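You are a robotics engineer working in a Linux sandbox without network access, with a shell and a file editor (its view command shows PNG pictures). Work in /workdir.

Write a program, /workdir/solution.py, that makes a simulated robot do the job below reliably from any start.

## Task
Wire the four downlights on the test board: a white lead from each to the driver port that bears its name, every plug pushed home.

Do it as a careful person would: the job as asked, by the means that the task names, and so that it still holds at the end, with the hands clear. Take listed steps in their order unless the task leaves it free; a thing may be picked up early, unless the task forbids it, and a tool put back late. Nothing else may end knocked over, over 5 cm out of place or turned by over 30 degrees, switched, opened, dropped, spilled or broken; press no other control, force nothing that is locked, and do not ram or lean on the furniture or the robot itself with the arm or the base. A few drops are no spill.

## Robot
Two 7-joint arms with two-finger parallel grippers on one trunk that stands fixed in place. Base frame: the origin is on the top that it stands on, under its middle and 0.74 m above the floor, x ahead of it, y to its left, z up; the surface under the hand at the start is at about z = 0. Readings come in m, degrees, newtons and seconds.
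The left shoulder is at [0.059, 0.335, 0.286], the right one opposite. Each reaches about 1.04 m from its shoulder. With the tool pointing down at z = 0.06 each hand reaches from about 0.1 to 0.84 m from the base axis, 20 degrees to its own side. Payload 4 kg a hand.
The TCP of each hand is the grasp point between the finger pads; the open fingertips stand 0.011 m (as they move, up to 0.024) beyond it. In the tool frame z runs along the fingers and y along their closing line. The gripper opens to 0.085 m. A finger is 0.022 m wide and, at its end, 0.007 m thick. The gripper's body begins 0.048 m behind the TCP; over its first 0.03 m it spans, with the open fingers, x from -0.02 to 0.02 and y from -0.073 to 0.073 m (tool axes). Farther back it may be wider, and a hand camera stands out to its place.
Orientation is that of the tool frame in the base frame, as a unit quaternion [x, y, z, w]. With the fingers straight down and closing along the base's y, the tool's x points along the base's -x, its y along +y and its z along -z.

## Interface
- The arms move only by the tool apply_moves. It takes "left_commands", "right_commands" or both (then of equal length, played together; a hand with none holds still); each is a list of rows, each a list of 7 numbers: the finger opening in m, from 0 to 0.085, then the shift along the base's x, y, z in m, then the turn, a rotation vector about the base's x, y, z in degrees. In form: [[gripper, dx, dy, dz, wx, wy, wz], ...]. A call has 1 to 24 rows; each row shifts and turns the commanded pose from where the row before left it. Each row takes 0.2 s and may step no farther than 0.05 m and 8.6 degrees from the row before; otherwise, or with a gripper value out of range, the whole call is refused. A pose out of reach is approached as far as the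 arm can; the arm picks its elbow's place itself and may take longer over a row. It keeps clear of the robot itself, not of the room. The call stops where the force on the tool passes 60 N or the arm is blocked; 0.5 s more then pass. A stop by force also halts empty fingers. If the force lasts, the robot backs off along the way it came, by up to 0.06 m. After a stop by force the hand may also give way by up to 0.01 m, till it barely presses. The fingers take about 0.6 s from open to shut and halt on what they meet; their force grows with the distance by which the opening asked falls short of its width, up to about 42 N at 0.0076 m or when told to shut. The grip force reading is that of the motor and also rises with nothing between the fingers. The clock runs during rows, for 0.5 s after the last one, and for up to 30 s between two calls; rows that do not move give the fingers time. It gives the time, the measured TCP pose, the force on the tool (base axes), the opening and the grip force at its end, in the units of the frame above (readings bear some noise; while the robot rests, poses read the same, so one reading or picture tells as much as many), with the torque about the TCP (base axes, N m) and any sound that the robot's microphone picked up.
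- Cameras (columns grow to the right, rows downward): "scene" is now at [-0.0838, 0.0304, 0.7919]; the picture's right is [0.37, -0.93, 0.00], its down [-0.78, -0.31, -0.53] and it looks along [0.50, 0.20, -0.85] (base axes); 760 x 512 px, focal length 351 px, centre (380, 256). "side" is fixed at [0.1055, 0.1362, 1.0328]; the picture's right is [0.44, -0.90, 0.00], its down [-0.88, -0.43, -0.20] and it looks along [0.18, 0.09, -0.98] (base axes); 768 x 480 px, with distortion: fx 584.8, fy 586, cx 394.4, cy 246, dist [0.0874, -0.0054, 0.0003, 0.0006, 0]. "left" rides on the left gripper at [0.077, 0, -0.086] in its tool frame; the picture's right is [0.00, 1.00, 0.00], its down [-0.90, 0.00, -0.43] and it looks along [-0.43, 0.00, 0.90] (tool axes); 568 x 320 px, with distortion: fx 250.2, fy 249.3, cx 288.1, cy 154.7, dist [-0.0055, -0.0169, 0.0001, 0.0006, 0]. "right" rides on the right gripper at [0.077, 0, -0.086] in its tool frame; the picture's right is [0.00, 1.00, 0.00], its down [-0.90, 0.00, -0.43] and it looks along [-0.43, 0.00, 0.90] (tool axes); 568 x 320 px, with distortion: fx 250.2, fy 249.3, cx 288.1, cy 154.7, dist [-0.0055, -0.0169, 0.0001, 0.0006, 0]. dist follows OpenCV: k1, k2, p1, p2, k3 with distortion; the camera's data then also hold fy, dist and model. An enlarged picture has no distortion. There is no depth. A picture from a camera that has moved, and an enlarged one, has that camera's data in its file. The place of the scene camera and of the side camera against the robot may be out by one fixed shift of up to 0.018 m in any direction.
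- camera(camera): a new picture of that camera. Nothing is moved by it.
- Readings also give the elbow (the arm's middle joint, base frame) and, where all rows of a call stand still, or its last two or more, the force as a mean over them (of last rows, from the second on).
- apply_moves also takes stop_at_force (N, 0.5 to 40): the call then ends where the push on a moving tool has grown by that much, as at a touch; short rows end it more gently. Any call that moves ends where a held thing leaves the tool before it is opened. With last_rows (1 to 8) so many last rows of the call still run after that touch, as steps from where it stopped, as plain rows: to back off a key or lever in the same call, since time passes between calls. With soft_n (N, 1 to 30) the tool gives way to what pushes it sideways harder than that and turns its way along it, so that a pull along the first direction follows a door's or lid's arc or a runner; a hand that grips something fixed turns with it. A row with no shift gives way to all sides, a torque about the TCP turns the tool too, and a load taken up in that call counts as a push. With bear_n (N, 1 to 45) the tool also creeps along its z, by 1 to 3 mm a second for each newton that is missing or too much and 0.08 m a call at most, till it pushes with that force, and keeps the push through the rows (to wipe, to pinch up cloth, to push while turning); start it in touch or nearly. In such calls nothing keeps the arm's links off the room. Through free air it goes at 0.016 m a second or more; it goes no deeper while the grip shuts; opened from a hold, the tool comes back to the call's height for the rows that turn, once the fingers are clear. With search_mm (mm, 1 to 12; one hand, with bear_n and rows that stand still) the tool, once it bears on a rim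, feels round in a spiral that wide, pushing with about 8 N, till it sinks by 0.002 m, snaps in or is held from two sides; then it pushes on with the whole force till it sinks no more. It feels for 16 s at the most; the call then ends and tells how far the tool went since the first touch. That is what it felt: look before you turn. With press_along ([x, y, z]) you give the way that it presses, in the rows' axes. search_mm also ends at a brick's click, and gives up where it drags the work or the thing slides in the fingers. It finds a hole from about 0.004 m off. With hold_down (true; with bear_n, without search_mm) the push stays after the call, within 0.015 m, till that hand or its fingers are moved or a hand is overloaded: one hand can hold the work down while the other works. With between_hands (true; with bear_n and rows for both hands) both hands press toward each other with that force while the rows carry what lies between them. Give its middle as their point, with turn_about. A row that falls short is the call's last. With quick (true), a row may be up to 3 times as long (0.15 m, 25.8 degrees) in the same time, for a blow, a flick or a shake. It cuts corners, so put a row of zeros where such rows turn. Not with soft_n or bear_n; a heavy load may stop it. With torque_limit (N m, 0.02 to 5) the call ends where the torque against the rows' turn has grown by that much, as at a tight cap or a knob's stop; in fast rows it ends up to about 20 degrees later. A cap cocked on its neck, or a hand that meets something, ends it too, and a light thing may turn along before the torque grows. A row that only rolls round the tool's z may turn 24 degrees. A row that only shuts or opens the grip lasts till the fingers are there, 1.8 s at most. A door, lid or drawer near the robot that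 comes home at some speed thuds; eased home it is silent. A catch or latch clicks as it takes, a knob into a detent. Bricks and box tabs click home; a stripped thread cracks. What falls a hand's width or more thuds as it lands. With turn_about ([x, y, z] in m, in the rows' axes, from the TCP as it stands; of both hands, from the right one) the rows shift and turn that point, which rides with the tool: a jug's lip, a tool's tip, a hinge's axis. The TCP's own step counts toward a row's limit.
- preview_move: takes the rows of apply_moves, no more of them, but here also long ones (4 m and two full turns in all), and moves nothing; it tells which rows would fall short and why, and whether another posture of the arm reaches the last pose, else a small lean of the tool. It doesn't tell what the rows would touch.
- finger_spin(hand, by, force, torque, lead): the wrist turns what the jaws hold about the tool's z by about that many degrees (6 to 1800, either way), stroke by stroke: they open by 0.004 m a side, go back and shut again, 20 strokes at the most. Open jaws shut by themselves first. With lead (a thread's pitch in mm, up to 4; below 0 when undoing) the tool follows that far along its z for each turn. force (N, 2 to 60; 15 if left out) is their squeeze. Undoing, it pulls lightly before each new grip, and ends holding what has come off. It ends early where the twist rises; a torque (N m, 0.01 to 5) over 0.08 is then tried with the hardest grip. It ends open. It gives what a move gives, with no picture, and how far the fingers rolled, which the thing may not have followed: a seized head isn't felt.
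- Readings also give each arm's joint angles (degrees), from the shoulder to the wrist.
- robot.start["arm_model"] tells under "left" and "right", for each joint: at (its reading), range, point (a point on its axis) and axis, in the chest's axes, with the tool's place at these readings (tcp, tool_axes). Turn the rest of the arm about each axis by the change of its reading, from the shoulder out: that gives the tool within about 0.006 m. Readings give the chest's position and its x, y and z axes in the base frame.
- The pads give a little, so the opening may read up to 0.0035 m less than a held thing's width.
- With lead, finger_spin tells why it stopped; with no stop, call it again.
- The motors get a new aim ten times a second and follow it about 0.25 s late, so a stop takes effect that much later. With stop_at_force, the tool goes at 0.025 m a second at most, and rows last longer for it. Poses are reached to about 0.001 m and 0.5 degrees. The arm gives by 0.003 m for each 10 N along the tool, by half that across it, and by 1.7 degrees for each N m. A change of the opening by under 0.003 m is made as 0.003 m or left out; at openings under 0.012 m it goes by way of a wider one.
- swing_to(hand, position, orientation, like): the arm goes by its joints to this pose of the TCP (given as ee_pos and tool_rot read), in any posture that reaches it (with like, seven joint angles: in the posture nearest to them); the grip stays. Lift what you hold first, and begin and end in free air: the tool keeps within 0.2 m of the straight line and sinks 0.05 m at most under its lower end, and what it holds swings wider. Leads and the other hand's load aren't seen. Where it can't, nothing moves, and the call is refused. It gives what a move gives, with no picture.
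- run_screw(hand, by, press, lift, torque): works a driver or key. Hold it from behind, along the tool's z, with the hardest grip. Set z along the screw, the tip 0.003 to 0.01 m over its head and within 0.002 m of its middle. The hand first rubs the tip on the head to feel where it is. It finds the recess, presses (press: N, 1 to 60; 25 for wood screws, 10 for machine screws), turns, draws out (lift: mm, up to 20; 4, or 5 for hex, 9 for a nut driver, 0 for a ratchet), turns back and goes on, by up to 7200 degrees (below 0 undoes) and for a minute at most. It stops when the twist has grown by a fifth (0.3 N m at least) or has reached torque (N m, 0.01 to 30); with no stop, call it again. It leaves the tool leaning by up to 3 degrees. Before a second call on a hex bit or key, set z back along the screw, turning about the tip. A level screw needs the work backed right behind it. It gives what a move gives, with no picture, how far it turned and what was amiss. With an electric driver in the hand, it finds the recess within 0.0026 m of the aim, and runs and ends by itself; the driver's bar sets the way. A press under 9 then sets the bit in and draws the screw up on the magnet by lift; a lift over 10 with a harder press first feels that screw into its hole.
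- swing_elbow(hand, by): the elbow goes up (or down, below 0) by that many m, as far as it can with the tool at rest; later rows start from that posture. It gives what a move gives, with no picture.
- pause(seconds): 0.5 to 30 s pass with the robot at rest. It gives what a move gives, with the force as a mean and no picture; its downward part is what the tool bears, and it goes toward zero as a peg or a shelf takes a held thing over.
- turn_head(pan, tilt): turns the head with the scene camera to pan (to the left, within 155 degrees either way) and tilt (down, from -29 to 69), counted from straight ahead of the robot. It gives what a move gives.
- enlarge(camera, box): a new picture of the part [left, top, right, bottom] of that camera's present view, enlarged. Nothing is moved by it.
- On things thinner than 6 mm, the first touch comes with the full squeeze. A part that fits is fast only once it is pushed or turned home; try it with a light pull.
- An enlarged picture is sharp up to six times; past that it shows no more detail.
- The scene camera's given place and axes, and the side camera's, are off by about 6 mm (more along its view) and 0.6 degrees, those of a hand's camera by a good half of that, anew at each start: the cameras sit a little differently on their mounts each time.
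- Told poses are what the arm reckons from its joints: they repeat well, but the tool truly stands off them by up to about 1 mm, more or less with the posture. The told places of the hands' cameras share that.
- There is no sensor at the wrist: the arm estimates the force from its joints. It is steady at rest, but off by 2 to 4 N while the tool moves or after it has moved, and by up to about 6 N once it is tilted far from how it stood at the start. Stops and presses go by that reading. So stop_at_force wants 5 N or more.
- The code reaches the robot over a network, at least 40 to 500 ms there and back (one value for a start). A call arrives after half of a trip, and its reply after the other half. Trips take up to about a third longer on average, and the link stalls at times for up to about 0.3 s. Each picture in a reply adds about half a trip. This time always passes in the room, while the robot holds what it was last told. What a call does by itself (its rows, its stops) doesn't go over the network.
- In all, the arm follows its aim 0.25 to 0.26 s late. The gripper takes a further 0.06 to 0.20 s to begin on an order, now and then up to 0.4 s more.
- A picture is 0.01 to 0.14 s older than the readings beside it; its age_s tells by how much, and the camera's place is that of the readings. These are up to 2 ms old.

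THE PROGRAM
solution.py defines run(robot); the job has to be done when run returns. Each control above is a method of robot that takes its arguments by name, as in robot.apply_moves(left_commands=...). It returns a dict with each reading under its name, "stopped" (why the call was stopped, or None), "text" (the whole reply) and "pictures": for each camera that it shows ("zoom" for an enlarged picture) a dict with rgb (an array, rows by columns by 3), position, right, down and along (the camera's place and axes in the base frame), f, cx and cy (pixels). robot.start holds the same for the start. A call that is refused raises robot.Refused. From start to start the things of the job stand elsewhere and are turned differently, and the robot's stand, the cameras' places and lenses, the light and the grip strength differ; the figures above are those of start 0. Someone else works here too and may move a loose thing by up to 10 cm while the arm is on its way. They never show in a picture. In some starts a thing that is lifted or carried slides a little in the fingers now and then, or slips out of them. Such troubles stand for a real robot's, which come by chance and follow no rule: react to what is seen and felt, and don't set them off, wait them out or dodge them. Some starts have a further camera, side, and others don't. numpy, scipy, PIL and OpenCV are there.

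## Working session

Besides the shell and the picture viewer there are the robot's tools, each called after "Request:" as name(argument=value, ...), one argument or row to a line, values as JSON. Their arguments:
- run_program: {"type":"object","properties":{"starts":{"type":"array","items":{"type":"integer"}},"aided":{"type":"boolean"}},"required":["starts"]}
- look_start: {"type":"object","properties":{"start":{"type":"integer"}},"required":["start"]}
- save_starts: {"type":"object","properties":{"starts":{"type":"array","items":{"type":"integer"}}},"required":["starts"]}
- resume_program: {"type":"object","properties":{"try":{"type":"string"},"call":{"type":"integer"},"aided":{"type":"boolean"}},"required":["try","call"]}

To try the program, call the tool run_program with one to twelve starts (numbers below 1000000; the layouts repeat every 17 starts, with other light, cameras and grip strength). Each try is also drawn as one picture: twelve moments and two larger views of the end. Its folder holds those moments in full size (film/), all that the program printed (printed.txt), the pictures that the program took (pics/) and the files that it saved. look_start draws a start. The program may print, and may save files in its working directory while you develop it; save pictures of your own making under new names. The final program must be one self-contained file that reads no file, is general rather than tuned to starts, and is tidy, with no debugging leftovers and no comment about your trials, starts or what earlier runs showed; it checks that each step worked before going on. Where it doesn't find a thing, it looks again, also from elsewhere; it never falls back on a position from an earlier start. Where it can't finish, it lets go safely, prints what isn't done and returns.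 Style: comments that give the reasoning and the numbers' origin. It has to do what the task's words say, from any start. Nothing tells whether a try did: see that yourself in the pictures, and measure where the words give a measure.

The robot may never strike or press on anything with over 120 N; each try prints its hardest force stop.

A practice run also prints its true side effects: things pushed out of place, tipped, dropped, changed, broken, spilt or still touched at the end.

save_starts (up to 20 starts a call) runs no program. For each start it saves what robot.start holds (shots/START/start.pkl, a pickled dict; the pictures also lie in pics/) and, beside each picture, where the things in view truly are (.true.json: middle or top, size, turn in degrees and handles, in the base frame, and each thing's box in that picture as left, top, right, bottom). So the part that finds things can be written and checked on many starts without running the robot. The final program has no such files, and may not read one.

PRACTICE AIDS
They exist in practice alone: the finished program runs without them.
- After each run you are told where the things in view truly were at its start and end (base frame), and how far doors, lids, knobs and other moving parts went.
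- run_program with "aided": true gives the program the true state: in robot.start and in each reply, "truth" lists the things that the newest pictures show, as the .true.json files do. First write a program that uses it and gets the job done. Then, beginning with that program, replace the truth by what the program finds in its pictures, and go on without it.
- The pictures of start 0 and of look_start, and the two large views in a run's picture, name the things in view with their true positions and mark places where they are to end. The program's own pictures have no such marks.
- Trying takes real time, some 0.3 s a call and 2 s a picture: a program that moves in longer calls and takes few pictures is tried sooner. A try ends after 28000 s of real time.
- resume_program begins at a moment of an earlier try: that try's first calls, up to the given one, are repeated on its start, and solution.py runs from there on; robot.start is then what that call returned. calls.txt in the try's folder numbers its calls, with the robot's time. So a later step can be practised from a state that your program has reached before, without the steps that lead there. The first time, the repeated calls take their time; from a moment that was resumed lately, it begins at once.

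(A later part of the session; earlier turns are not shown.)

```bash
cd /workdir; cat src/h_job.py | sed -n 1,400p
```

```text
# ---------------------------------------------------------------------------------- the scene

class Scene:
    """What is known of the board and the leads, and the looking that keeps it up to date."""

    def __init__(self, arm):
        self.arm = arm
        self.board = self.board_surface = None
        self.mate = {}     # for each socket, the one with the same name
        self.seated = {}   # for each socket with a plug in it, that plug
        self.gaps = {}     # and how far it last seemed to stand short of home
        self.loose = []    # the other plugs
        self.lead_numbers = itertools.count()
        self.cords = np.zeros((0, 3))
        # Corners of where plugs may be laid (board frame): at first, a strip along the board.
        self.table = np.array([[0.10, -0.345], [0.16, 0.345]])

    def find_board(self):
        holes = []
        # Sweep the left arm's part of the table; if need be, again from farther out.
        for x in (0.37, 0.45, 0.55):
            stops = [(np.array([x, y, TRAVEL_HEIGHT]), tool_axes(0, -10), [x - 0.13, y, 0.04])
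                     for y in (0.62, 0.44, 0.26, 0.08, -0.10)]
            for view in self.arm.views(stops, 0.4):
                holes += find_holes(view)
            rough = match_board(holes)
            if rough:
                return self.measure_board(rough)
        raise Failed("the board is not in sight")

    def measure_board(self, rough):
        """Views with the hand turned different ways tell the camera's place from the board's."""
        stops = ((-0.23, 0, -15, 0.22), (0, -55, -5, 0.22), (0, 0, -30, 0.20),
                 (0, 0, -5, 0.26), (0, 55, -5, 0.22), (0.23, 0, -15, 0.22))
        views = []
        for aside, steeper in ((0, 0), (0.04, 8), (-0.04, -8)):
            for y, yaw, pitch, distance in stops:
                point = rough.at + rough.axes @ [0.012, y + aside, 0.043]
                pose = view_pose(point, rough.yaw + yaw, pitch + steeper, 0.15, distance)
                if self.arm.glide(pose):
                    views.append(self.arm.look(point, 0.24 + 2 * abs(aside)))
            try:
                self.board, self.arm.mount_error = calibrate(views, rough)
                ports = match_names(views, self.board)
            except Failed as failure:
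                print(failure)
                continue
            self.mate = {**ports, **{port: light for light, port in ports.items()}}
            self.board_surface = self.board.surface()
            return
        raise Failed("the board can't be read")

    def close_views(self, point, slants):
        """Two close views of a point, from sides at least 22 degrees apart.

        `slants` are the hand's pitch and the point's place in the picture for each of them.
        """
        poses, rays = [], []
        for yaw, (pitch, up) in itertools.product((0, 50, -50, 90, -90), slants):
            at, axes = view_pose(point, self.board.yaw + yaw, pitch, up, 0.3)
            ray = unit(point - at - axes @ CAMERA_AT)
            at = at + ray * (VIEW_HEIGHT - at[2]) / ray[2]
            if (len(poses) < 2 and self.arm.kinematics.within_span(at, axes)
                    and all(ray @ other < np.cos(np.radians(22)) for other in rays)):
                poses.append((at, axes))
                rays.append(ray)
        return self.arm.views([(*pose, point) for pose in reversed(poses)], 0.14)

    def inspect(self, point, others):
        """The plugs near a point, other than those given, each with the foreign cords about it."""
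        views, found = self.close_views(point, ((-5, 0.4), (-15, 0.1))), []
        others = others + list(self.seated.values())
        while len(views) == 2 and (plug := find_plug(views, point, others + found)):
            plug.cords = without_own_cord(cords_in(views[1], plug.at, (0.08, 0.1)), plug)
            found.append(plug)
        return found

    def refresh(self, plug):
        """Looks closely at a plug and its near neighbours before the fingers go between them."""
        for near in sorted(self.loose, key=lambda other: -apart(other, plug)):
            if apart(near, plug) < 0.045:
                found = self.inspect(near.at, [other for other in self.loose if other is not near])
                seen = [other for other in found if apart(other, near) < 0.01]
                if not seen:
                    raise Failed("a plug is no longer where it was")
                near.update(seen[0])

    def sweep(self, out, middle, stagger):
        """Pictures along the board. They are 0.5 wide and 0.16 apart, so each place is in three."""
        board, axes = self.board, tool_axes(self.board.yaw, -5)
        stops = [(board.place([out, y, TRAVEL_HEIGHT + 0.02]), axes, board.place([middle, y, 0]))
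                 for y in np.arange(-0.40, 0.45, 0.16) + stagger]
        return self.arm.views(stops[::-1] if board.local(self.arm.aim[0])[1] > 0 else stops, 0.5)

    def survey(self):
        """Finds the loose plugs anew. Gives those that lie where none lay before."""
        expected, before = 8 - len(self.seated), self.loose
        seated = [plug.at for plug in self.seated.values()]
        views, kept, found = [], [], []
        # The table before the board; while plugs are missing, also the board and what is behind it.
        for number, sweep in enumerate(((0.20, 0.13, 0), (0.11, 0.02, 0.08), (0.03, -0.07, 0.04))):
            if len(kept + found) >= expected:
                break
            views += self.sweep(*sweep)
            guesses = guess_plugs(views, self.board, seated)
            if number == 0:
                self.cords = np.vstack([cords_in(view, view.tool_at - 0.05 * X, (0.3, 0.17))
                                        for view in views])
                kept = [plug for plug in before if any(
                    np.linalg.norm((plug.at - guess) * [1, 1, 0.5]) < 0.005 for guess in guesses)]
            for guess in guesses + [plug.at for plug in before if plug not in kept]:
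                # The last round also looks for a second plug beside each one found.
                explained = number < 2 and any(np.linalg.norm(plug.at - guess) < 0.009
                                               for plug in kept + found)
                if len(kept + found) < expected and not explained:
                    found += self.inspect(guess, kept + found)
        moved = [plug for plug in found if all(apart(plug, old) > 0.012 for old in before)]
        complete = len(before) == len(kept + found) == expected
        for old, new in follow([plug for plug in before if plug not in kept], found):
            if complete or apart(old, new) < 0.12:
                new.lead, new.trouble = old.lead, old.trouble
        self.loose = kept + found
        if not before:
            # The table reaches at least as far as the leads lay on it at first.
            for plug in self.loose:
                x, y = self.board.local(plug.at)[:2]
                self.table[0, 1] = min(self.table[0, 1], y)
                self.table[1] = np.maximum(self.table[1], [x, y])
        return moved

    def half_wired(self):
        """The sockets that still wait for the other end of a lead."""
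        return [self.mate[socket] for socket in self.seated if self.mate[socket] not in self.seated]

    def toward_mate(self, socket):
        """1 if the socket with the same name lies to the left of that one, else -1."""
        return np.sign(SOCKETS[self.mate[socket], 1] - SOCKETS[socket, 1])

    def other_end(self, plug):
        """The other plug of the same lead, if that is known."""
        for other in self.loose + list(self.seated.values()):
            if other is not plug and plug.lead is not None and other.lead == plug.lead:
                return other
        return None

    def pair_up(self):
        """Numbers the leads whose ends are the same in every pairing that their length allows."""
        anchors = [self.seated[self.mate[socket]] for socket in self.half_wired()]
        plugs = self.loose + anchors
        # A plug that hasn't been found could belong to any other.
        missing = [None] * (8 - len(self.seated) - len(self.loose))

        def may_pair(a, b, by_number, straight):
            if a is None or b is None:
                return not (by_number and any(p and self.other_end(p) for p in (a, b)))
            if by_number and (self.other_end(a) or self.other_end(b)) and a.lead != b.lead:
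                return False
            if b in anchors:
                # The cord leaves a seated plug upward, which takes at least 2 cm off its reach.
                return a not in anchors and apart(a, b) < LEAD_LENGTH - 0.02
            span = unit(a.at - b.at)
            lies_out = apart(a, b) > LEAD_LENGTH / 2 and min(a.pin @ span, -b.pin @ span) > 0
            known = by_number and self.other_end(a) is b
            return apart(a, b) < LEAD_LENGTH + 0.007 and (known or lies_out or not straight)

        # What was known before, and that leads aren't doubled back, is trusted while it fits.
        for trust in ((True, True), (True, False), (False, True), (False, False)):
            ways = list(pairings(plugs + missing, lambda a, b: may_pair(a, b, *trust)))
            if ways:
                break
        for plug in self.loose:
            plug.lead = None
        for a, b in set.intersection(*ways) if ways else ():
            if b is not None:
                a.lead = b.lead = b.lead if b in anchors else next(self.lead_numbers)

    def home_pose(self, socket):
        """A plug that is home, square to the board as the hand sets it in."""
        return Plug(self.board.sockets[socket] + HALF_LENGTH * Z, self.board.axes @ turn(Y, 90))

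    def gap_under(self, socket):
        """How far the plug in a socket stands short of home; None if no plug stands there."""
        home = self.home_pose(socket)
        views = self.close_views(home.at, ((-28, 0.1),))
        if not views:
            raise Failed("a socket can't be looked at")
        fits = [fit_plug(views, home.moved(np.array([-gap, 0, 0, roll, 0, 0])),
                         np.array([0.004, 0.0015, 0.0015, 0.3, 0.05, 0.05]))
                for gap in (0, 0.005) for roll in (0, 0.5, -0.5)]
        plug, share = max(fits, key=lambda fit: fit[1])
        if share < 0.5:
            return None
        self.gaps[socket] = plug.at[2] - home.at[2]
        return self.gap(socket)

    def gap(self, socket):
        """The gap last seen there. The camera's remaining error may make all gaps read low."""
        others = [gap for k, gap in self.gaps.items() if k != socket]
        low_by = -np.median(others) if len(others) >= 3 else 0
        return self.gaps.get(socket, np.inf) + max(low_by - 0.0004, 0)

    def cords_at_arm(self):
        """Pieces of wired cord about the arm's pedestal, if one comes within 2 cm of it."""
        arm, foot = self.arm, self.arm.kinematics.foot
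        point = foot + [0.07, 0, 0.14]
        slants = ((-60, -35), (-25, -25), (0, -55), (25, -25), (60, -35), (0, -15))
        stops = [(*view_pose(point, *slant, 0.25, 0.28), point) for slant in slants]
        views = arm.views(stops, 0.38)
        outward = np.array([turn(Z, yaw) @ turn(Y, pitch) @ X
                            for yaw in range(-84, 85, 6) for pitch in range(-54, 55, 6)])
        ring = [(turn(Z, around), z) for around in range(-76, 77, 2)
                for z in np.arange(0.015, 0.22, 0.0025)]
        headings = np.array([outward @ axes.T for axes, _ in ring])

        def leading_from(gap):
            starts = np.array([foot + axes @ [PEDESTAL + gap, 0, z] for axes, z in ring])
            return cord_pieces(views, starts, headings)

        # The nearest pieces tell that a cord is there; farther out it may be easier to take.
        near = leading_from(0.02)
        return near and near + leading_from(0.035) + leading_from(0.05)

    def obstacles(self, but):
        """Points on the board, on the other plugs, and on the stiff cord over each seated plug."""
        clouds = [self.board_surface] + [plug.cloud() for plug in self.loose if plug is not but]
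        for plug in self.seated.values():
            clouds += [plug.cloud(), plug.at + np.outer([0.03, 0.04, 0.05], Z)]
        return np.vstack(clouds)


# ---------------------------------------------------------------------------------- the job

MOST_STEPS = 60  # a plug takes one or two; the rest is for trying again
LONGEST = 6000   # seconds, after which no new step is begun


class Job:
    """The handling of plugs and cords, and the choice of what to do next."""

    def __init__(self, robot):
        self.robot, self.arm = robot, Arm(robot)
        self.scene = Scene(self.arm)
        self.dice = np.random.default_rng(0)
        self.shoved_at = []   # where plugs lay when they were shoved
        self.missed = set()   # the sockets that a plug has failed to get into
        self.freeings, self.drags = itertools.count(), itertools.count()

    # ------------------------------------------------------------------ planning

    def reachable(self, at, axes):
        """Joint angles high over that pose from which the arm gets down to it, or None."""
        joints = self.arm.kinematics.solve(at, axes)
        for z in (at[2] + 0.07, VIEW_HEIGHT):
            if joints is not None:
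                joints = self.arm.kinematics.solve(np.append(at[:2], z), axes, joints)
        return joints

    def plugging_grasp(self, plug, obstacles):
        """The grasp from which that plug can be pushed home, or None if there is no room for it."""
        for tilt in (PLUGGING_TILT, PLUGGING_TILT - 5):
            grasp = Grasp(tilt)
            at, axes = grasp.pose(plug)
            if (abs(plug.pin[2]) < 0.25 and self.arm.kinematics.within_span(at, axes)
                    and abs(wrap(bearing(plug.pin) - self.scene.board.yaw)) < 135
                    and cord_room(at, axes, plug.cords) > 0.0005
                    and clearance(at, axes, STRADDLE, obstacles) > 0.002
                    and self.reachable(at, axes) is not None):
                return grasp
        return None

    def moving_grasps(self, plug, obstacles):
        """Grasps that will do to move the plug, the firmest and roomiest first."""
        rated = []
        for tilt, camera, lean, forward, lift in itertools.product(
                (0, 20, -20, 40, -40), (1, -1), (0, 8, -8, 16, -16),
                (0, 0.008, -0.008), (0.001, 0.005)):
            grasp = Grasp(tilt, camera, lean, forward, lift)
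            at, axes = grasp.pose(plug)
            # At least half of the plug's side has to lie between the pads.
            bite = 2 * HALF_WIDTH - lift - 0.0175 * abs(np.tan(np.radians(lean)))
            if (bite < HALF_WIDTH or axes[2, 2] > -0.6
                    or not self.arm.kinematics.within_span(at, axes)):
                continue
            cost = (abs(tilt) / 40 + abs(lean) / 8 + abs(forward) / 0.008 + lift / 0.003
                    + 3 * (cord_room(at, axes, plug.cords) < 0.0005) + 2 * (camera < 0)
                    + abs(wrap(bearing(axes[:, 0]) - self.scene.board.yaw)) / 60)
            # What has failed before shouldn't be tried in just the same way.
            rated.append((cost + min(plug.trouble, 3) * self.dice.random(), len(rated), grasp))
        for _, _, grasp in sorted(rated):
            pose = grasp.pose(plug)
            if clearance(*pose, STRADDLE, obstacles) > 0.001 and self.reachable(*pose) is not None:
                yield grasp

    def open_ways(self, plug, obstacles):
        """Ways 3 cm long over the table, first those that take the plug farthest from things."""
        scene = self.scene
        beside = cKDTree(obstacles[obstacles[:, 2] > plug.at[2] - 0.003, :2])
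        cords = cKDTree(np.vstack([plug.cords, FAR_OFF])[:, :2])
        line = plug.place(np.outer([-0.018, -0.009, 0, 0.009, 0.018], X))

        def room(way):
            near, far = (beside.query((line + share * way)[:, :2])[0].min() for share in (0.3, 1))
            from_cords = cords.query((plug.at + way)[:2])[0]
            off_table = scene.board.local(plug.at + way)[0] > scene.table[1, 0]
            return (min(near, 0.012) + min(far, 0.025) + 0.3 * min(from_cords, 0.02)
                    - 0.02 * off_table + 0.002 * min(plug.trouble, 5) * self.dice.random())

        ways = [0.03 * turn(Z, bearing(plug.pin) + angle)[:, 0] for angle in range(-120, 121, 30)]
        return sorted(ways, key=room, reverse=True)

    def pressing_pose(self, plug):
        """A pose with the shut fingertips on the plug's top, and the way to drag it from there."""
        obstacles = self.scene.obstacles(plug)
        tips = corners((-0.011, -0.007, fingertip(0)), (0.011, 0.007, fingertip(0)))
        across = np.cross(Z, plug.pin)
        # Close beside something, the fingers cover only part of the top, or lean away.
        dodges = [(aside, 0) for aside in (0, 0.004, -0.004, 0.007, -0.007)]
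        dodges += [(0, lean) for lean in (8, -8, 16, -16)]
        for way, (aside, lean), tilt, roll in itertools.product(
                self.open_ways(plug, obstacles), dodges, (0, 20, -20, 33, -33), (0, 180, 90, -90)):
            axes = Grasp(tilt, 1, lean).pose(plug)[1] @ turn(Z, roll)
            # What touches is the tips' lowest face, edge or corner.
            turned = tips @ axes.T
            touch = turned[turned[:, 2] < turned[:, 2].min() + 0.001].mean(0)
            at = plug.at + HALF_WIDTH * Z + aside * across - touch
            places = at + np.outer([0, 0.5, 1], way)
            if (abs(wrap(bearing(axes[:, 0]) - self.scene.board.yaw)) < 135
                    and self.arm.kinematics.within_span(at, axes)
                    and all(clearance(place, axes, 0, obstacles) > 0.001 for place in places)
                    and all(self.reachable(place, axes) is not None for place in places[::2])):
                return at, axes, way
        raise Failed("there is no room to get at the plug")

    def anchor(self, plug):
        """The seated end of a half-wired lead that this plug may belong to, or None."""
        scene = self.scene
        for other in (scene.seated[scene.mate[socket]] for socket in scene.half_wired()):
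            if plug.lead == other.lead or plug.lead is None and apart(plug, other) < LEAD_LENGTH:
                return other
        return None

    def side_of(self, plug):
        """1 if the plug is its lead's left end, else -1."""
        board, other = self.scene.board, self.scene.other_end(plug)
        middle = board.local(other.at)[1] if other else 0
        return 1 if board.local(plug.at + 0.15 * plug.pin)[1] > middle else -1

    def clear_spot(self, plug, pull):
        """A place from which the plug can be plugged in, at least `pull` farther out; or None."""
        scene, board = self.scene, self.scene.board
        side, anchor, obstacles = self.side_of(plug), self.anchor(plug), scene.obstacles(plug)
        plugs = obstacles[len(scene.board_surface):]
        clutter = cKDTree(np.vstack([without_own_cord(scene.cords, plug), plugs, FAR_OFF])[:, :2])
        now, other = board.local(plug.at)[:2], scene.other_end(plug)
        wish = now + [0, 1.3 * side * (pull or 0)]
        far_end = board.local(other.at)[1] if other else now[1] - side * LEAD_LENGTH
        spare = max(-side * (scene.table[int(side < 0), 1] - far_end), 0)
        rated = []
        for x, y in itertools.product(*(np.arange(a, b + 0.001, 0.01) for a, b in scene.table.T)):
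            spot = Plug.lying(board.place([x, y, HALF_WIDTH]), board.yaw + 90 * side)
            if pull and side * (y - now[1]) < pull:
                continue
            if anchor and apart(spot, anchor) > SLACK_REACH:
                continue
            room = clutter.query(spot.place(np.outer([-0.03, -0.015, 0, 0.02], X))[:, :2])[0].min()
            # Near its seated end, a cord comes down too steeply to let the plug lie flat.
            steep = max(SLACK_REACH - 0.06 - apart(spot, anchor), 0) if anchor else 0
            # Moved toward its loose other end, it pushes that end on, maybe off the table.
            push = 0 if anchor else max(side * (now[1] - y), 0)
            cost = (np.linalg.norm([x, y] - wish) + 15 * max(0.024 - room, 0) + 2 * steep
                    + push + 5 * max(push - spare, 0))
            rated.append((cost, len(rated), spot))
        for _, _, spot in sorted(rated):
            # Plugs roll and turn a little when let go, so a neighbouring pose must do as well.
            worse = Plug.lying(spot.at - 0.008 * board.axes[:, 0], board.yaw + 84 * side)
            if self.plugging_grasp(worse, obstacles) and self.plugging_grasp(spot, obstacles):
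                return spot
        return None

    # ------------------------------------------------------------------ handling

    def between_fingers(self, plug, slides, turns):
        """Where a plug lies between the open fingers; fits start from those slides and turns."""
        view = self.arm.look(plug.at, 0.12)
        doubt = np.array([0.003, 0.002, 0.0003, 0.01, 0.02, 0.08])
        guesses = [plug.moved(np.array([slide, 0, 0, 0, 0, np.radians(yaw)]))
                   for slide in slides for yaw in turns]
        fits = [fit_plug([view], guess, doubt, 0.0007) for guess in guesses]
        seen, share = max(fits, key=lambda fit: fit[1])
        if share < 0.45:
            raise Failed("the plug is no longer where it was")
        return seen

    def pick(self, plug, grasp):
        arm = self.arm
        at, axes = grasp.pose(plug)
        arm.swing(np.append(at[:2], VIEW_HEIGHT), axes, self.reachable(at, axes))
        arm.asked_opening = 0.034
        if not arm.glide((at + 0.035 * Z, axes)):
            raise Failed("the hand was stopped over the plug")
```

Request:
run_program(
  starts=[85,86,87,88,89,90,91,92,93,94,95,96],
)

```text
start 85: the program ran to its end; ended at 1293 s after 677 calls; force stops 0; side effects: none; picture: runs/042_start85/film.png
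truly, at the start (base frame, m): light lead middle [0.401, 0.381, 0.003]; lead plug middle [0.439, 0.128, 0.007], turned 50.0 degrees; lead plug middle [0.362, 0.634, 0.007], turned 85.0 degrees; light lead middle [0.335, 0.174, 0.004]; lead plug middle [0.384, -0.076, 0.007], turned 23.0 degrees; lead plug middle [0.283, 0.424, 0.007], turned 103.0 degrees; light lead middle [0.296, 0.299, 0.004]; lead plug middle [0.285, 0.047, 0.007], turned 86.0 degrees; lead plug middle [0.334, 0.549, 0.007], turned 95.0 degrees; light lead middle [0.3, 0.292, 0.003]; lead plug middle [0.327, 0.044, 0.007], turned 73.0 degrees; lead plug middle [0.299, 0.545, 0.007], turned 110.0 degrees
truly, at the end (base frame, m): light lead middle [0.22, 0.376, 0.087]; lead plug middle [0.214, 0.237, 0.059], turned 179.0 degrees; lead plug middle [0.23, 0.55, 0.055], turned -1.0 degrees; light lead middle [0.226, 0.162, 0.071]; lead plug middle [0.23, -0.03, 0.055], turned 177.0 degrees; lead plug middle [0.212, 0.282, 0.059], turned -1.0 degrees; light lead middle [0.205, 0.203, 0.072]; lead plug middle [0.23, 0.09, 0.054], turned 179.0 degrees; lead plug middle [0.213, 0.329, 0.059], turned 0.0 degrees; light lead middle [0.219, 0.288, 0.064]; lead plug middle [0.213, 0.191, 0.058], turned 178.0 degrees; lead plug middle [0.23, 0.43, 0.055], turned 0.0 degrees; drain trap middle [0.305, -0.405, 0.029], turned 0.0 degrees
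All four lights are wired.

start 86: the program ran to its end; ended at 1109 s after 481 calls; force stops 0; side effects: none; picture: runs/042_start86/film.png
truly, at the start (base frame, m): light lead middle [0.407, 0.373, 0.003]; lead plug middle [0.406, 0.135, 0.007], turned 131.0 degrees; lead plug middle [0.371, 0.617, 0.007], turned 149.0 degrees; light lead middle [0.392, 0.262, 0.003]; lead plug middle [0.379, 0.008, 0.007], turned 47.0 degrees; lead plug middle [0.403, 0.515, 0.007], turned 88.0 degrees; light lead middle [0.335, 0.308, 0.003]; lead plug middle [0.346, 0.052, 0.007], turned 23.0 degrees; lead plug middle [0.324, 0.563, 0.007], turned 161.0 degrees; light lead middle [0.302, 0.224, 0.003]; lead plug middle [0.292, -0.032, 0.007], turned 59.0 degrees; lead plug middle [0.312, 0.48, 0.007], turned 133.0 degrees
truly, at the end (base frame, m): light lead middle [0.219, 0.376, 0.086]; lead plug middle [0.213, 0.237, 0.058], turned -180.0 degrees; lead plug middle [0.23, 0.55, 0.055], turned 1.0 degrees; light lead middle [0.219, 0.144, 0.087]; lead plug middle [0.23, -0.03, 0.054], turned 179.0 degrees; lead plug middle [0.213, 0.283, 0.059], turned 0.0 degrees; light lead middle [0.295, 0.283, 0.101]; lead plug middle [0.214, 0.191, 0.059], turned -178.0 degrees; lead plug middle [0.231, 0.43, 0.055], turned 1.0 degrees; light lead middle [0.287, 0.226, 0.097]; lead plug middle [0.23, 0.09, 0.054], turned 179.0 degrees; lead plug middle [0.214, 0.329, 0.059], turned 0.0 degrees; drain trap middle [0.305, -0.405, 0.029], turned 0.0 degrees
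All four lights are wired.

start 87: the program ran to its end; ended at 877 s after 492 calls; force stops 0; side effects: none; picture: runs/042_start87/film.png
truly, at the start (base frame, m): light lead middle [0.434, 0.26, 0.003]; lead plug middle [0.435, 0.004, 0.007], turned 41.0 degrees; lead plug middle [0.432, 0.515, 0.007], turned 77.0 degrees; light lead middle [0.317, 0.136, 0.003]; lead plug middle [0.317, -0.119, 0.007], turned 174.0 degrees; lead plug middle [0.311, 0.392, 0.008], turned 2.0 degrees; light lead middle [0.331, 0.325, 0.003]; lead plug middle [0.314, 0.069, 0.008], turned -5.0 degrees; lead plug middle [0.339, 0.58, 0.007], turned -173.0 degrees; light lead middle [0.299, 0.239, 0.003]; lead plug middle [0.295, -0.017, 0.007], turned -85.0 degrees; lead plug middle [0.304, 0.495, 0.007], turned -90.0 degrees
truly, at the end (base frame, m): light lead middle [0.237, 0.38, 0.081]; lead plug middle [0.214, 0.237, 0.059], turned 179.0 degrees; lead plug middle [0.23, 0.551, 0.055], turned 0.0 degrees; light lead middle [0.263, 0.145, 0.135]; lead plug middle [0.23, -0.03, 0.055], turned 179.0 degrees; lead plug middle [0.213, 0.283, 0.059], turned 1.0 degrees; light lead middle [0.196, 0.337, 0.084]; lead plug middle [0.213, 0.191, 0.059], turned 179.0 degrees; lead plug middle [0.23, 0.43, 0.055], turned 0.0 degrees; light lead middle [0.29, 0.22, 0.127]; lead plug middle [0.23, 0.09, 0.055], turned 179.0 degrees; lead plug middle [0.213, 0.329, 0.059], turned 0.0 degrees; drain trap middle [0.305, -0.405, 0.029], turned 0.0 degrees
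All four lights are wired.

start 88: the program ran to its end; ended at 1270 s after 589 calls; force stops 0; side effects: none; picture: runs/042_start88/film.png
truly, at the start (base frame, m): light lead middle [0.423, 0.413, 0.003]; lead plug middle [0.421, 0.157, 0.007], turned 41.0 degrees; lead plug middle [0.425, 0.668, 0.007], turned 76.0 degrees; light lead middle [0.346, 0.21, 0.003]; lead plug middle [0.322, -0.04, 0.007], turned 37.0 degrees; lead plug middle [0.393, 0.456, 0.007], turned -39.0 degrees; light lead middle [0.361, 0.319, 0.003]; lead plug middle [0.369, 0.064, 0.007], turned -174.0 degrees; lead plug middle [0.35, 0.574, 0.007], turned 137.0 degrees; light lead middle [0.299, 0.318, 0.003]; lead plug middle [0.3, 0.063, 0.007], turned 68.0 degrees; lead plug middle [0.299, 0.574, 0.007], turned 143.0 degrees
truly, at the end (base frame, m): light lead middle [0.277, 0.192, 0.102]; lead plug middle [0.23, 0.02, 0.055], turned 179.0 degrees; lead plug middle [0.214, 0.333, 0.059], turned 1.0 degrees; light lead middle [0.259, 0.252, 0.043]; lead plug middle [0.23, 0.14, 0.055], turned 179.0 degrees; lead plug middle [0.213, 0.378, 0.059], turned 2.0 degrees; light lead middle [0.232, 0.431, 0.065]; lead plug middle [0.214, 0.287, 0.059], turned 180.0 degrees; lead plug middle [0.23, 0.6, 0.055], turned 2.0 degrees; light lead middle [0.298, 0.378, 0.105]; lead plug middle [0.213, 0.242, 0.059], turned 179.0 degrees; lead plug middle [0.23, 0.48, 0.055], turned -1.0 degrees; drain trap middle [0.305, -0.355, 0.029], turned 0.0 degrees
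All four lights are wired.

start 89: the program ran to its end; ended at 1149 s after 665 calls; force stops 0; side effects: none; picture: runs/042_start89/film.png
truly, at the start (base frame, m): light lead middle [0.418, 0.263, 0.003]; lead plug middle [0.41, 0.008, 0.007], turned 87.0 degrees; lead plug middle [0.424, 0.519, 0.007], turned -59.0 degrees; light lead middle [0.401, 0.172, 0.003]; lead plug middle [0.42, -0.082, 0.007], turned -59.0 degrees; lead plug middle [0.368, 0.425, 0.007], turned 98.0 degrees; light lead middle [0.363, 0.257, 0.003]; lead plug middle [0.342, 0.002, 0.007], turned -54.0 degrees; lead plug middle [0.383, 0.511, 0.007], turned 153.0 degrees; light lead middle [0.306, 0.156, 0.003]; lead plug middle [0.293, -0.099, 0.007], turned 58.0 degrees; lead plug middle [0.319, 0.412, 0.007], turned 132.0 degrees
truly, at the end (base frame, m): light lead middle [0.248, 0.384, 0.072]; lead plug middle [0.213, 0.237, 0.059], turned 179.0 degrees; lead plug middle [0.23, 0.55, 0.055], turned -1.0 degrees; light lead middle [0.24, 0.149, 0.06]; lead plug middle [0.23, -0.03, 0.054], turned 177.0 degrees; lead plug middle [0.213, 0.282, 0.058], turned 1.0 degrees; light lead middle [0.261, 0.286, 0.057]; lead plug middle [0.213, 0.192, 0.059], turned 177.0 degrees; lead plug middle [0.23, 0.43, 0.055], turned 1.0 degrees; light lead middle [0.146, 0.186, 0.12]; lead plug middle [0.23, 0.09, 0.054], turned 178.0 degrees; lead plug middle [0.213, 0.329, 0.058], turned -1.0 degrees; drain trap middle [0.305, -0.405, 0.029], turned 0.0 degrees
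Trying again: the plug slipped out of the fingers.
Trying again: the fingers shut to 0.0000, not to the plug's width.
All four lights are wired.

start 90: the program ran to its end; ended at 1226 s after 647 calls; force stops 0; side effects: none; picture: runs/042_start90/film.png
truly, at the start (base frame, m): light lead middle [0.417, 0.301, 0.003]; lead plug middle [0.409, 0.045, 0.007], turned 39.0 degrees; lead plug middle [0.425, 0.557, 0.007], turned 75.0 degrees; light lead middle [0.34, 0.166, 0.003]; lead plug middle [0.368, -0.087, 0.007], turned -47.0 degrees; lead plug middle [0.302, 0.419, 0.007], turned 113.0 degrees; light lead middle [0.362, 0.256, 0.003]; lead plug middle [0.346, 0.0, 0.007], turned 85.0 degrees; lead plug middle [0.364, 0.512, 0.007], turned -171.0 degrees; light lead middle [0.321, 0.347, 0.003]; lead plug middle [0.303, 0.091, 0.007], turned -81.0 degrees; lead plug middle [0.338, 0.602, 0.007], turned -102.0 degrees
truly, at the end (base frame, m): light lead middle [0.248, 0.383, 0.077]; lead plug middle [0.213, 0.237, 0.058], turned 179.0 degrees; lead plug middle [0.23, 0.55, 0.055], turned 0.0 degrees; light lead middle [0.251, 0.154, 0.054]; lead plug middle [0.23, -0.029, 0.055], turned 177.0 degrees; lead plug middle [0.213, 0.283, 0.058], turned 0.0 degrees; light lead middle [0.253, 0.225, 0.057]; lead plug middle [0.23, 0.09, 0.055], turned 177.0 degrees; lead plug middle [0.213, 0.329, 0.058], turned 0.0 degrees; light lead middle [0.27, 0.275, 0.048]; lead plug middle [0.213, 0.191, 0.059], turned 175.0 degrees; lead plug middle [0.23, 0.429, 0.056], turned 4.0 degrees; drain trap middle [0.305, -0.405, 0.029], turned 0.0 degrees
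Trying again: the fingers came down on something.
Trying again: the plug doesn't lie still.
Trying again: the hand was stopped with the plug in it.
All four lights are wired.

start 91: the program ran to its end; ended at 967 s after 503 calls; force stops 0; side effects: none; picture: runs/042_start91/film.png
truly, at the start (base frame, m): light lead middle [0.411, 0.34, 0.003]; lead plug middle [0.423, 0.085, 0.007], turned 29.0 degrees; lead plug middle [0.399, 0.596, 0.007], turned 32.0 degrees; light lead middle [0.397, 0.155, 0.003]; lead plug middle [0.414, -0.1, 0.007], turned -16.0 degrees; lead plug middle [0.364, 0.408, 0.007], turned 105.0 degrees; light lead middle [0.372, 0.266, 0.003]; lead plug middle [0.352, 0.011, 0.007], turned -28.0 degrees; lead plug middle [0.39, 0.52, 0.007], turned -110.0 degrees; light lead middle [0.322, 0.232, 0.003]; lead plug middle [0.318, -0.024, 0.007], turned 60.0 degrees; lead plug middle [0.325, 0.487, 0.007], turned 135.0 degrees
truly, at the end (base frame, m): light lead middle [0.253, 0.384, 0.078]; lead plug middle [0.214, 0.237, 0.059], turned 179.0 degrees; lead plug middle [0.23, 0.55, 0.055], turned 0.0 degrees; light lead middle [0.27, 0.139, 0.127]; lead plug middle [0.23, -0.03, 0.055], turned 179.0 degrees; lead plug middle [0.213, 0.283, 0.058], turned 1.0 degrees; light lead middle [0.265, 0.287, 0.055]; lead plug middle [0.213, 0.191, 0.058], turned 178.0 degrees; lead plug middle [0.23, 0.43, 0.055], turned 2.0 degrees; light lead middle [0.28, 0.231, 0.123]; lead plug middle [0.23, 0.09, 0.055], turned 179.0 degrees; lead plug middle [0.214, 0.329, 0.059], turned -1.0 degrees; drain trap middle [0.305, -0.405, 0.029], turned 0.0 degrees
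All four lights are wired.

start 92: the program ran to its end; ended at 975 s after 523 calls; force stops 0; side effects: none; picture: runs/042_start92/film.png
truly, at the start (base frame, m): light lead middle [0.425, 0.212, 0.003]; lead plug middle [0.433, -0.044, 0.007], turned 43.0 degrees; lead plug middle [0.417, 0.468, 0.007], turned 78.0 degrees; light lead middle [0.378, 0.151, 0.003]; lead plug middle [0.379, -0.105, 0.007], turned 22.0 degrees; lead plug middle [0.378, 0.407, 0.007], turned 150.0 degrees; light lead middle [0.305, 0.353, 0.003]; lead plug middle [0.328, 0.099, 0.007], turned 61.0 degrees; lead plug middle [0.279, 0.607, 0.007], turned 150.0 degrees; light lead middle [0.302, 0.293, 0.003]; lead plug middle [0.315, 0.038, 0.007], turned 24.0 degrees; lead plug middle [0.3, 0.548, 0.007], turned -122.0 degrees
truly, at the end (base frame, m): light lead middle [0.223, 0.375, 0.088]; lead plug middle [0.214, 0.237, 0.059], turned -179.0 degrees; lead plug middle [0.23, 0.55, 0.055], turned 2.0 degrees; light lead middle [0.22, 0.144, 0.087]; lead plug middle [0.23, -0.03, 0.055], turned 178.0 degrees; lead plug middle [0.214, 0.283, 0.059], turned 1.0 degrees; light lead middle [0.182, 0.227, 0.067]; lead plug middle [0.23, 0.09, 0.055], turned 178.0 degrees; lead plug middle [0.214, 0.329, 0.059], turned 0.0 degrees; light lead middle [0.293, 0.289, 0.09]; lead plug middle [0.214, 0.191, 0.059], turned 179.0 degrees; lead plug middle [0.23, 0.43, 0.055], turned 0.0 degrees; drain trap middle [0.305, -0.405, 0.029], turned 0.0 degrees
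Trying again: the fingers missed the cord.
All four lights are wired.

start 93: the program ran to its end; ended at 848 s after 467 calls; force stops 0; side effects: none; picture: runs/042_start93/film.png
truly, at the start (base frame, m): light lead middle [0.439, 0.326, 0.003]; lead plug middle [0.442, 0.07, 0.007], turned 42.0 degrees; lead plug middle [0.435, 0.582, 0.007], turned 77.0 degrees; light lead middle [0.362, 0.133, 0.003]; lead plug middle [0.338, -0.121, 0.007], turned -16.0 degrees; lead plug middle [0.385, 0.388, 0.007], turned 144.0 degrees; light lead middle [0.35, 0.277, 0.004]; lead plug middle [0.403, 0.03, 0.007], turned 162.0 degrees; lead plug middle [0.348, 0.529, 0.007], turned 4.0 degrees; light lead middle [0.331, 0.21, 0.003]; lead plug middle [0.368, -0.043, 0.007], turned 99.0 degrees; lead plug middle [0.297, 0.463, 0.007], turned 164.0 degrees
truly, at the end (base frame, m): light lead middle [0.221, 0.377, 0.088]; lead plug middle [0.214, 0.237, 0.059], turned 180.0 degrees; lead plug middle [0.231, 0.55, 0.055], turned 1.0 degrees; light lead middle [0.218, 0.144, 0.09]; lead plug middle [0.23, -0.03, 0.054], turned 179.0 degrees; lead plug middle [0.213, 0.283, 0.058], turned 0.0 degrees; light lead middle [0.175, 0.284, 0.089]; lead plug middle [0.213, 0.191, 0.058], turned -179.0 degrees; lead plug middle [0.23, 0.43, 0.054], turned 0.0 degrees; light lead middle [0.148, 0.186, 0.122]; lead plug middle [0.23, 0.09, 0.055], turned 178.0 degrees; lead plug middle [0.213, 0.329, 0.058], turned 1.0 degrees; drain trap middle [0.305, -0.405, 0.029], turned 0.0 degrees
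All four lights are wired.

start 94: the program ran to its end; ended at 1102 s after 605 calls; force stops 0; side effects: none; picture: runs/042_start94/film.png
truly, at the start (base frame, m): light lead middle [0.308, 0.15, 0.003]; lead plug middle [0.324, -0.104, 0.007], turned 104.0 degrees; lead plug middle [0.32, 0.402, 0.007], turned 136.0 degrees; light lead middle [0.392, 0.164, 0.003]; lead plug middle [0.408, -0.091, 0.007], turned 25.0 degrees; lead plug middle [0.376, 0.419, 0.007], turned 153.0 degrees; light lead middle [0.285, 0.368, 0.003]; lead plug middle [0.282, 0.113, 0.007], turned 24.0 degrees; lead plug middle [0.291, 0.624, 0.007], turned 128.0 degrees; light lead middle [0.327, 0.301, 0.003]; lead plug middle [0.288, 0.049, 0.007], turned 76.0 degrees; lead plug middle [0.346, 0.556, 0.007], turned -171.0 degrees
truly, at the end (base frame, m): light lead middle [0.237, 0.171, 0.06]; lead plug middle [0.23, 0.09, 0.054], turned 178.0 degrees; lead plug middle [0.213, 0.328, 0.059], turned 1.0 degrees; light lead middle [0.278, 0.138, 0.085]; lead plug middle [0.23, -0.03, 0.055], turned 179.0 degrees; lead plug middle [0.213, 0.283, 0.058], turned 1.0 degrees; light lead middle [0.285, 0.346, 0.104]; lead plug middle [0.213, 0.191, 0.058], turned 179.0 degrees; lead plug middle [0.23, 0.43, 0.054], turned -1.0 degrees; light lead middle [0.284, 0.381, 0.084]; lead plug middle [0.213, 0.237, 0.059], turned 180.0 degrees; lead plug middle [0.23, 0.55, 0.055], turned 2.0 degrees; drain trap middle [0.305, -0.405, 0.029], turned 0.0 degrees
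Trying again: the fingers came down on something.
All four lights are wired.

start 95: the program ran to its end; ended at 1016 s after 519 calls; force stops 0; side effects: none; picture: runs/042_start95/film.png
truly, at the start (base frame, m): light lead middle [0.406, 0.356, 0.003]; lead plug middle [0.413, 0.101, 0.007], turned 36.0 degrees; lead plug middle [0.398, 0.612, 0.007], turned 60.0 degrees; light lead middle [0.348, 0.101, 0.003]; lead plug middle [0.308, -0.151, 0.007], turned -79.0 degrees; lead plug middle [0.386, 0.354, 0.007], turned -45.0 degrees; light lead middle [0.373, 0.358, 0.003]; lead plug middle [0.378, 0.104, 0.007], turned 169.0 degrees; lead plug middle [0.365, 0.613, 0.007], turned 132.0 degrees; light lead middle [0.328, 0.21, 0.003]; lead plug middle [0.346, -0.044, 0.007], turned 102.0 degrees; lead plug middle [0.326, 0.466, 0.007], turned -164.0 degrees
truly, at the end (base frame, m): light lead middle [0.221, 0.377, 0.088]; lead plug middle [0.214, 0.237, 0.059], turned -180.0 degrees; lead plug middle [0.23, 0.55, 0.055], turned 1.0 degrees; light lead middle [0.219, 0.111, 0.075]; lead plug middle [0.231, -0.03, 0.055], turned 180.0 degrees; lead plug middle [0.213, 0.283, 0.059], turned 1.0 degrees; light lead middle [0.174, 0.277, 0.113]; lead plug middle [0.213, 0.191, 0.059], turned -179.0 degrees; lead plug middle [0.23, 0.43, 0.055], turned 1.0 degrees; light lead middle [0.143, 0.193, 0.119]; lead plug middle [0.23, 0.09, 0.054], turned 180.0 degrees; lead plug middle [0.213, 0.329, 0.059], turned 1.0 degrees; drain trap middle [0.305, -0.405, 0.029], turned 0.0 degrees
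All four lights are wired.

start 96: the program ran to its end; ended at 1070 s after 576 calls; force stops 0; side effects: none; picture: runs/042_start96/film.png
truly, at the start (base frame, m): light lead middle [0.423, 0.29, 0.003]; lead plug middle [0.416, 0.035, 0.007], turned 40.0 degrees; lead plug middle [0.429, 0.546, 0.007], turned 75.0 degrees; light lead middle [0.3, 0.161, 0.004]; lead plug middle [0.32, -0.093, 0.007], turned 22.0 degrees; lead plug middle [0.283, 0.414, 0.007], turned 97.0 degrees; light lead middle [0.296, 0.332, 0.003]; lead plug middle [0.277, 0.078, 0.007], turned 87.0 degrees; lead plug middle [0.317, 0.586, 0.007], turned -6.0 degrees; light lead middle [0.298, 0.234, 0.004]; lead plug middle [0.29, -0.02, 0.007], turned 167.0 degrees; lead plug middle [0.324, 0.488, 0.009], turned -5.0 degrees
truly, at the end (base frame, m): light lead middle [0.226, 0.378, 0.088]; lead plug middle [0.213, 0.237, 0.058], turned -180.0 degrees; lead plug middle [0.23, 0.55, 0.054], turned 0.0 degrees; light lead middle [0.16, 0.133, 0.127]; lead plug middle [0.23, -0.03, 0.055], turned 178.0 degrees; lead plug middle [0.213, 0.283, 0.058], turned -1.0 degrees; light lead middle [0.241, 0.288, 0.071]; lead plug middle [0.213, 0.191, 0.059], turned 178.0 degrees; lead plug middle [0.23, 0.43, 0.055], turned 0.0 degrees; light lead middle [0.224, 0.227, 0.063]; lead plug middle [0.23, 0.09, 0.054], turned 178.0 degrees; lead plug middle [0.213, 0.329, 0.059], turned -1.0 degrees; drain trap middle [0.305, -0.405, 0.029], turned 0.0 degrees
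All four lights are wired.
```

```bash
cd /workdir; ls runs/042_start90 runs/042_start90/film; ls runs/042_start90/pics | tail -12; cat runs/042_start90/printed.txt; tail -30 runs/042_start90/calls.txt | cut -c1-200
```

```text
runs/042_start90:
calls.txt
film
film.png
pics
printed.txt
solution.py

runs/042_start90/film:
00_0s.png
01_38s.png
02_76s.png
03_119s.png
04_175s.png
05_263s.png
06_419s.png
07_582s.png
08_769s.png
09_900s.png
10_1054s.png
11_1226s.png
694_zoom.json
694_zoom.png
696_zoom.json
696_zoom.png
698_zoom.json
698_zoom.png
700_zoom.json
700_zoom.png
702_zoom.json
702_zoom.png
704_zoom.json
704_zoom.png
Trying again: the fingers came down on something.
Trying again: the plug doesn't lie still.
Trying again: the hand was stopped with the plug in it.
All four lights are wired.
618 1185.0 s apply_moves
619 1185.2 s enlarge
620 1188.2 s apply_moves
621 1188.3 s enlarge
622 1191.7 s apply_moves
623 1192.0 s enlarge
624 1194.8 s apply_moves
625 1195.0 s enlarge
626 1197.7 s apply_moves
627 1197.9 s enlarge
628 1200.6 s apply_moves
629 1200.9 s enlarge
630 1203.5 s apply_moves
631 1203.7 s enlarge
632 1206.5 s apply_moves
633 1206.8 s enlarge
634 1209.4 s apply_moves
635 1209.7 s enlarge
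636 1212.7 s apply_moves
637 1212.9 s enlarge
638 1215.2 s apply_moves
639 1215.4 s enlarge
640 1217.6 s apply_moves
641 1217.8 s enlarge
642 1220.1 s apply_moves
643 1220.3 s enlarge
644 1222.5 s apply_moves
645 1222.7 s enlarge
646 1225.5 s apply_moves
647 1225.7 s enlarge
```

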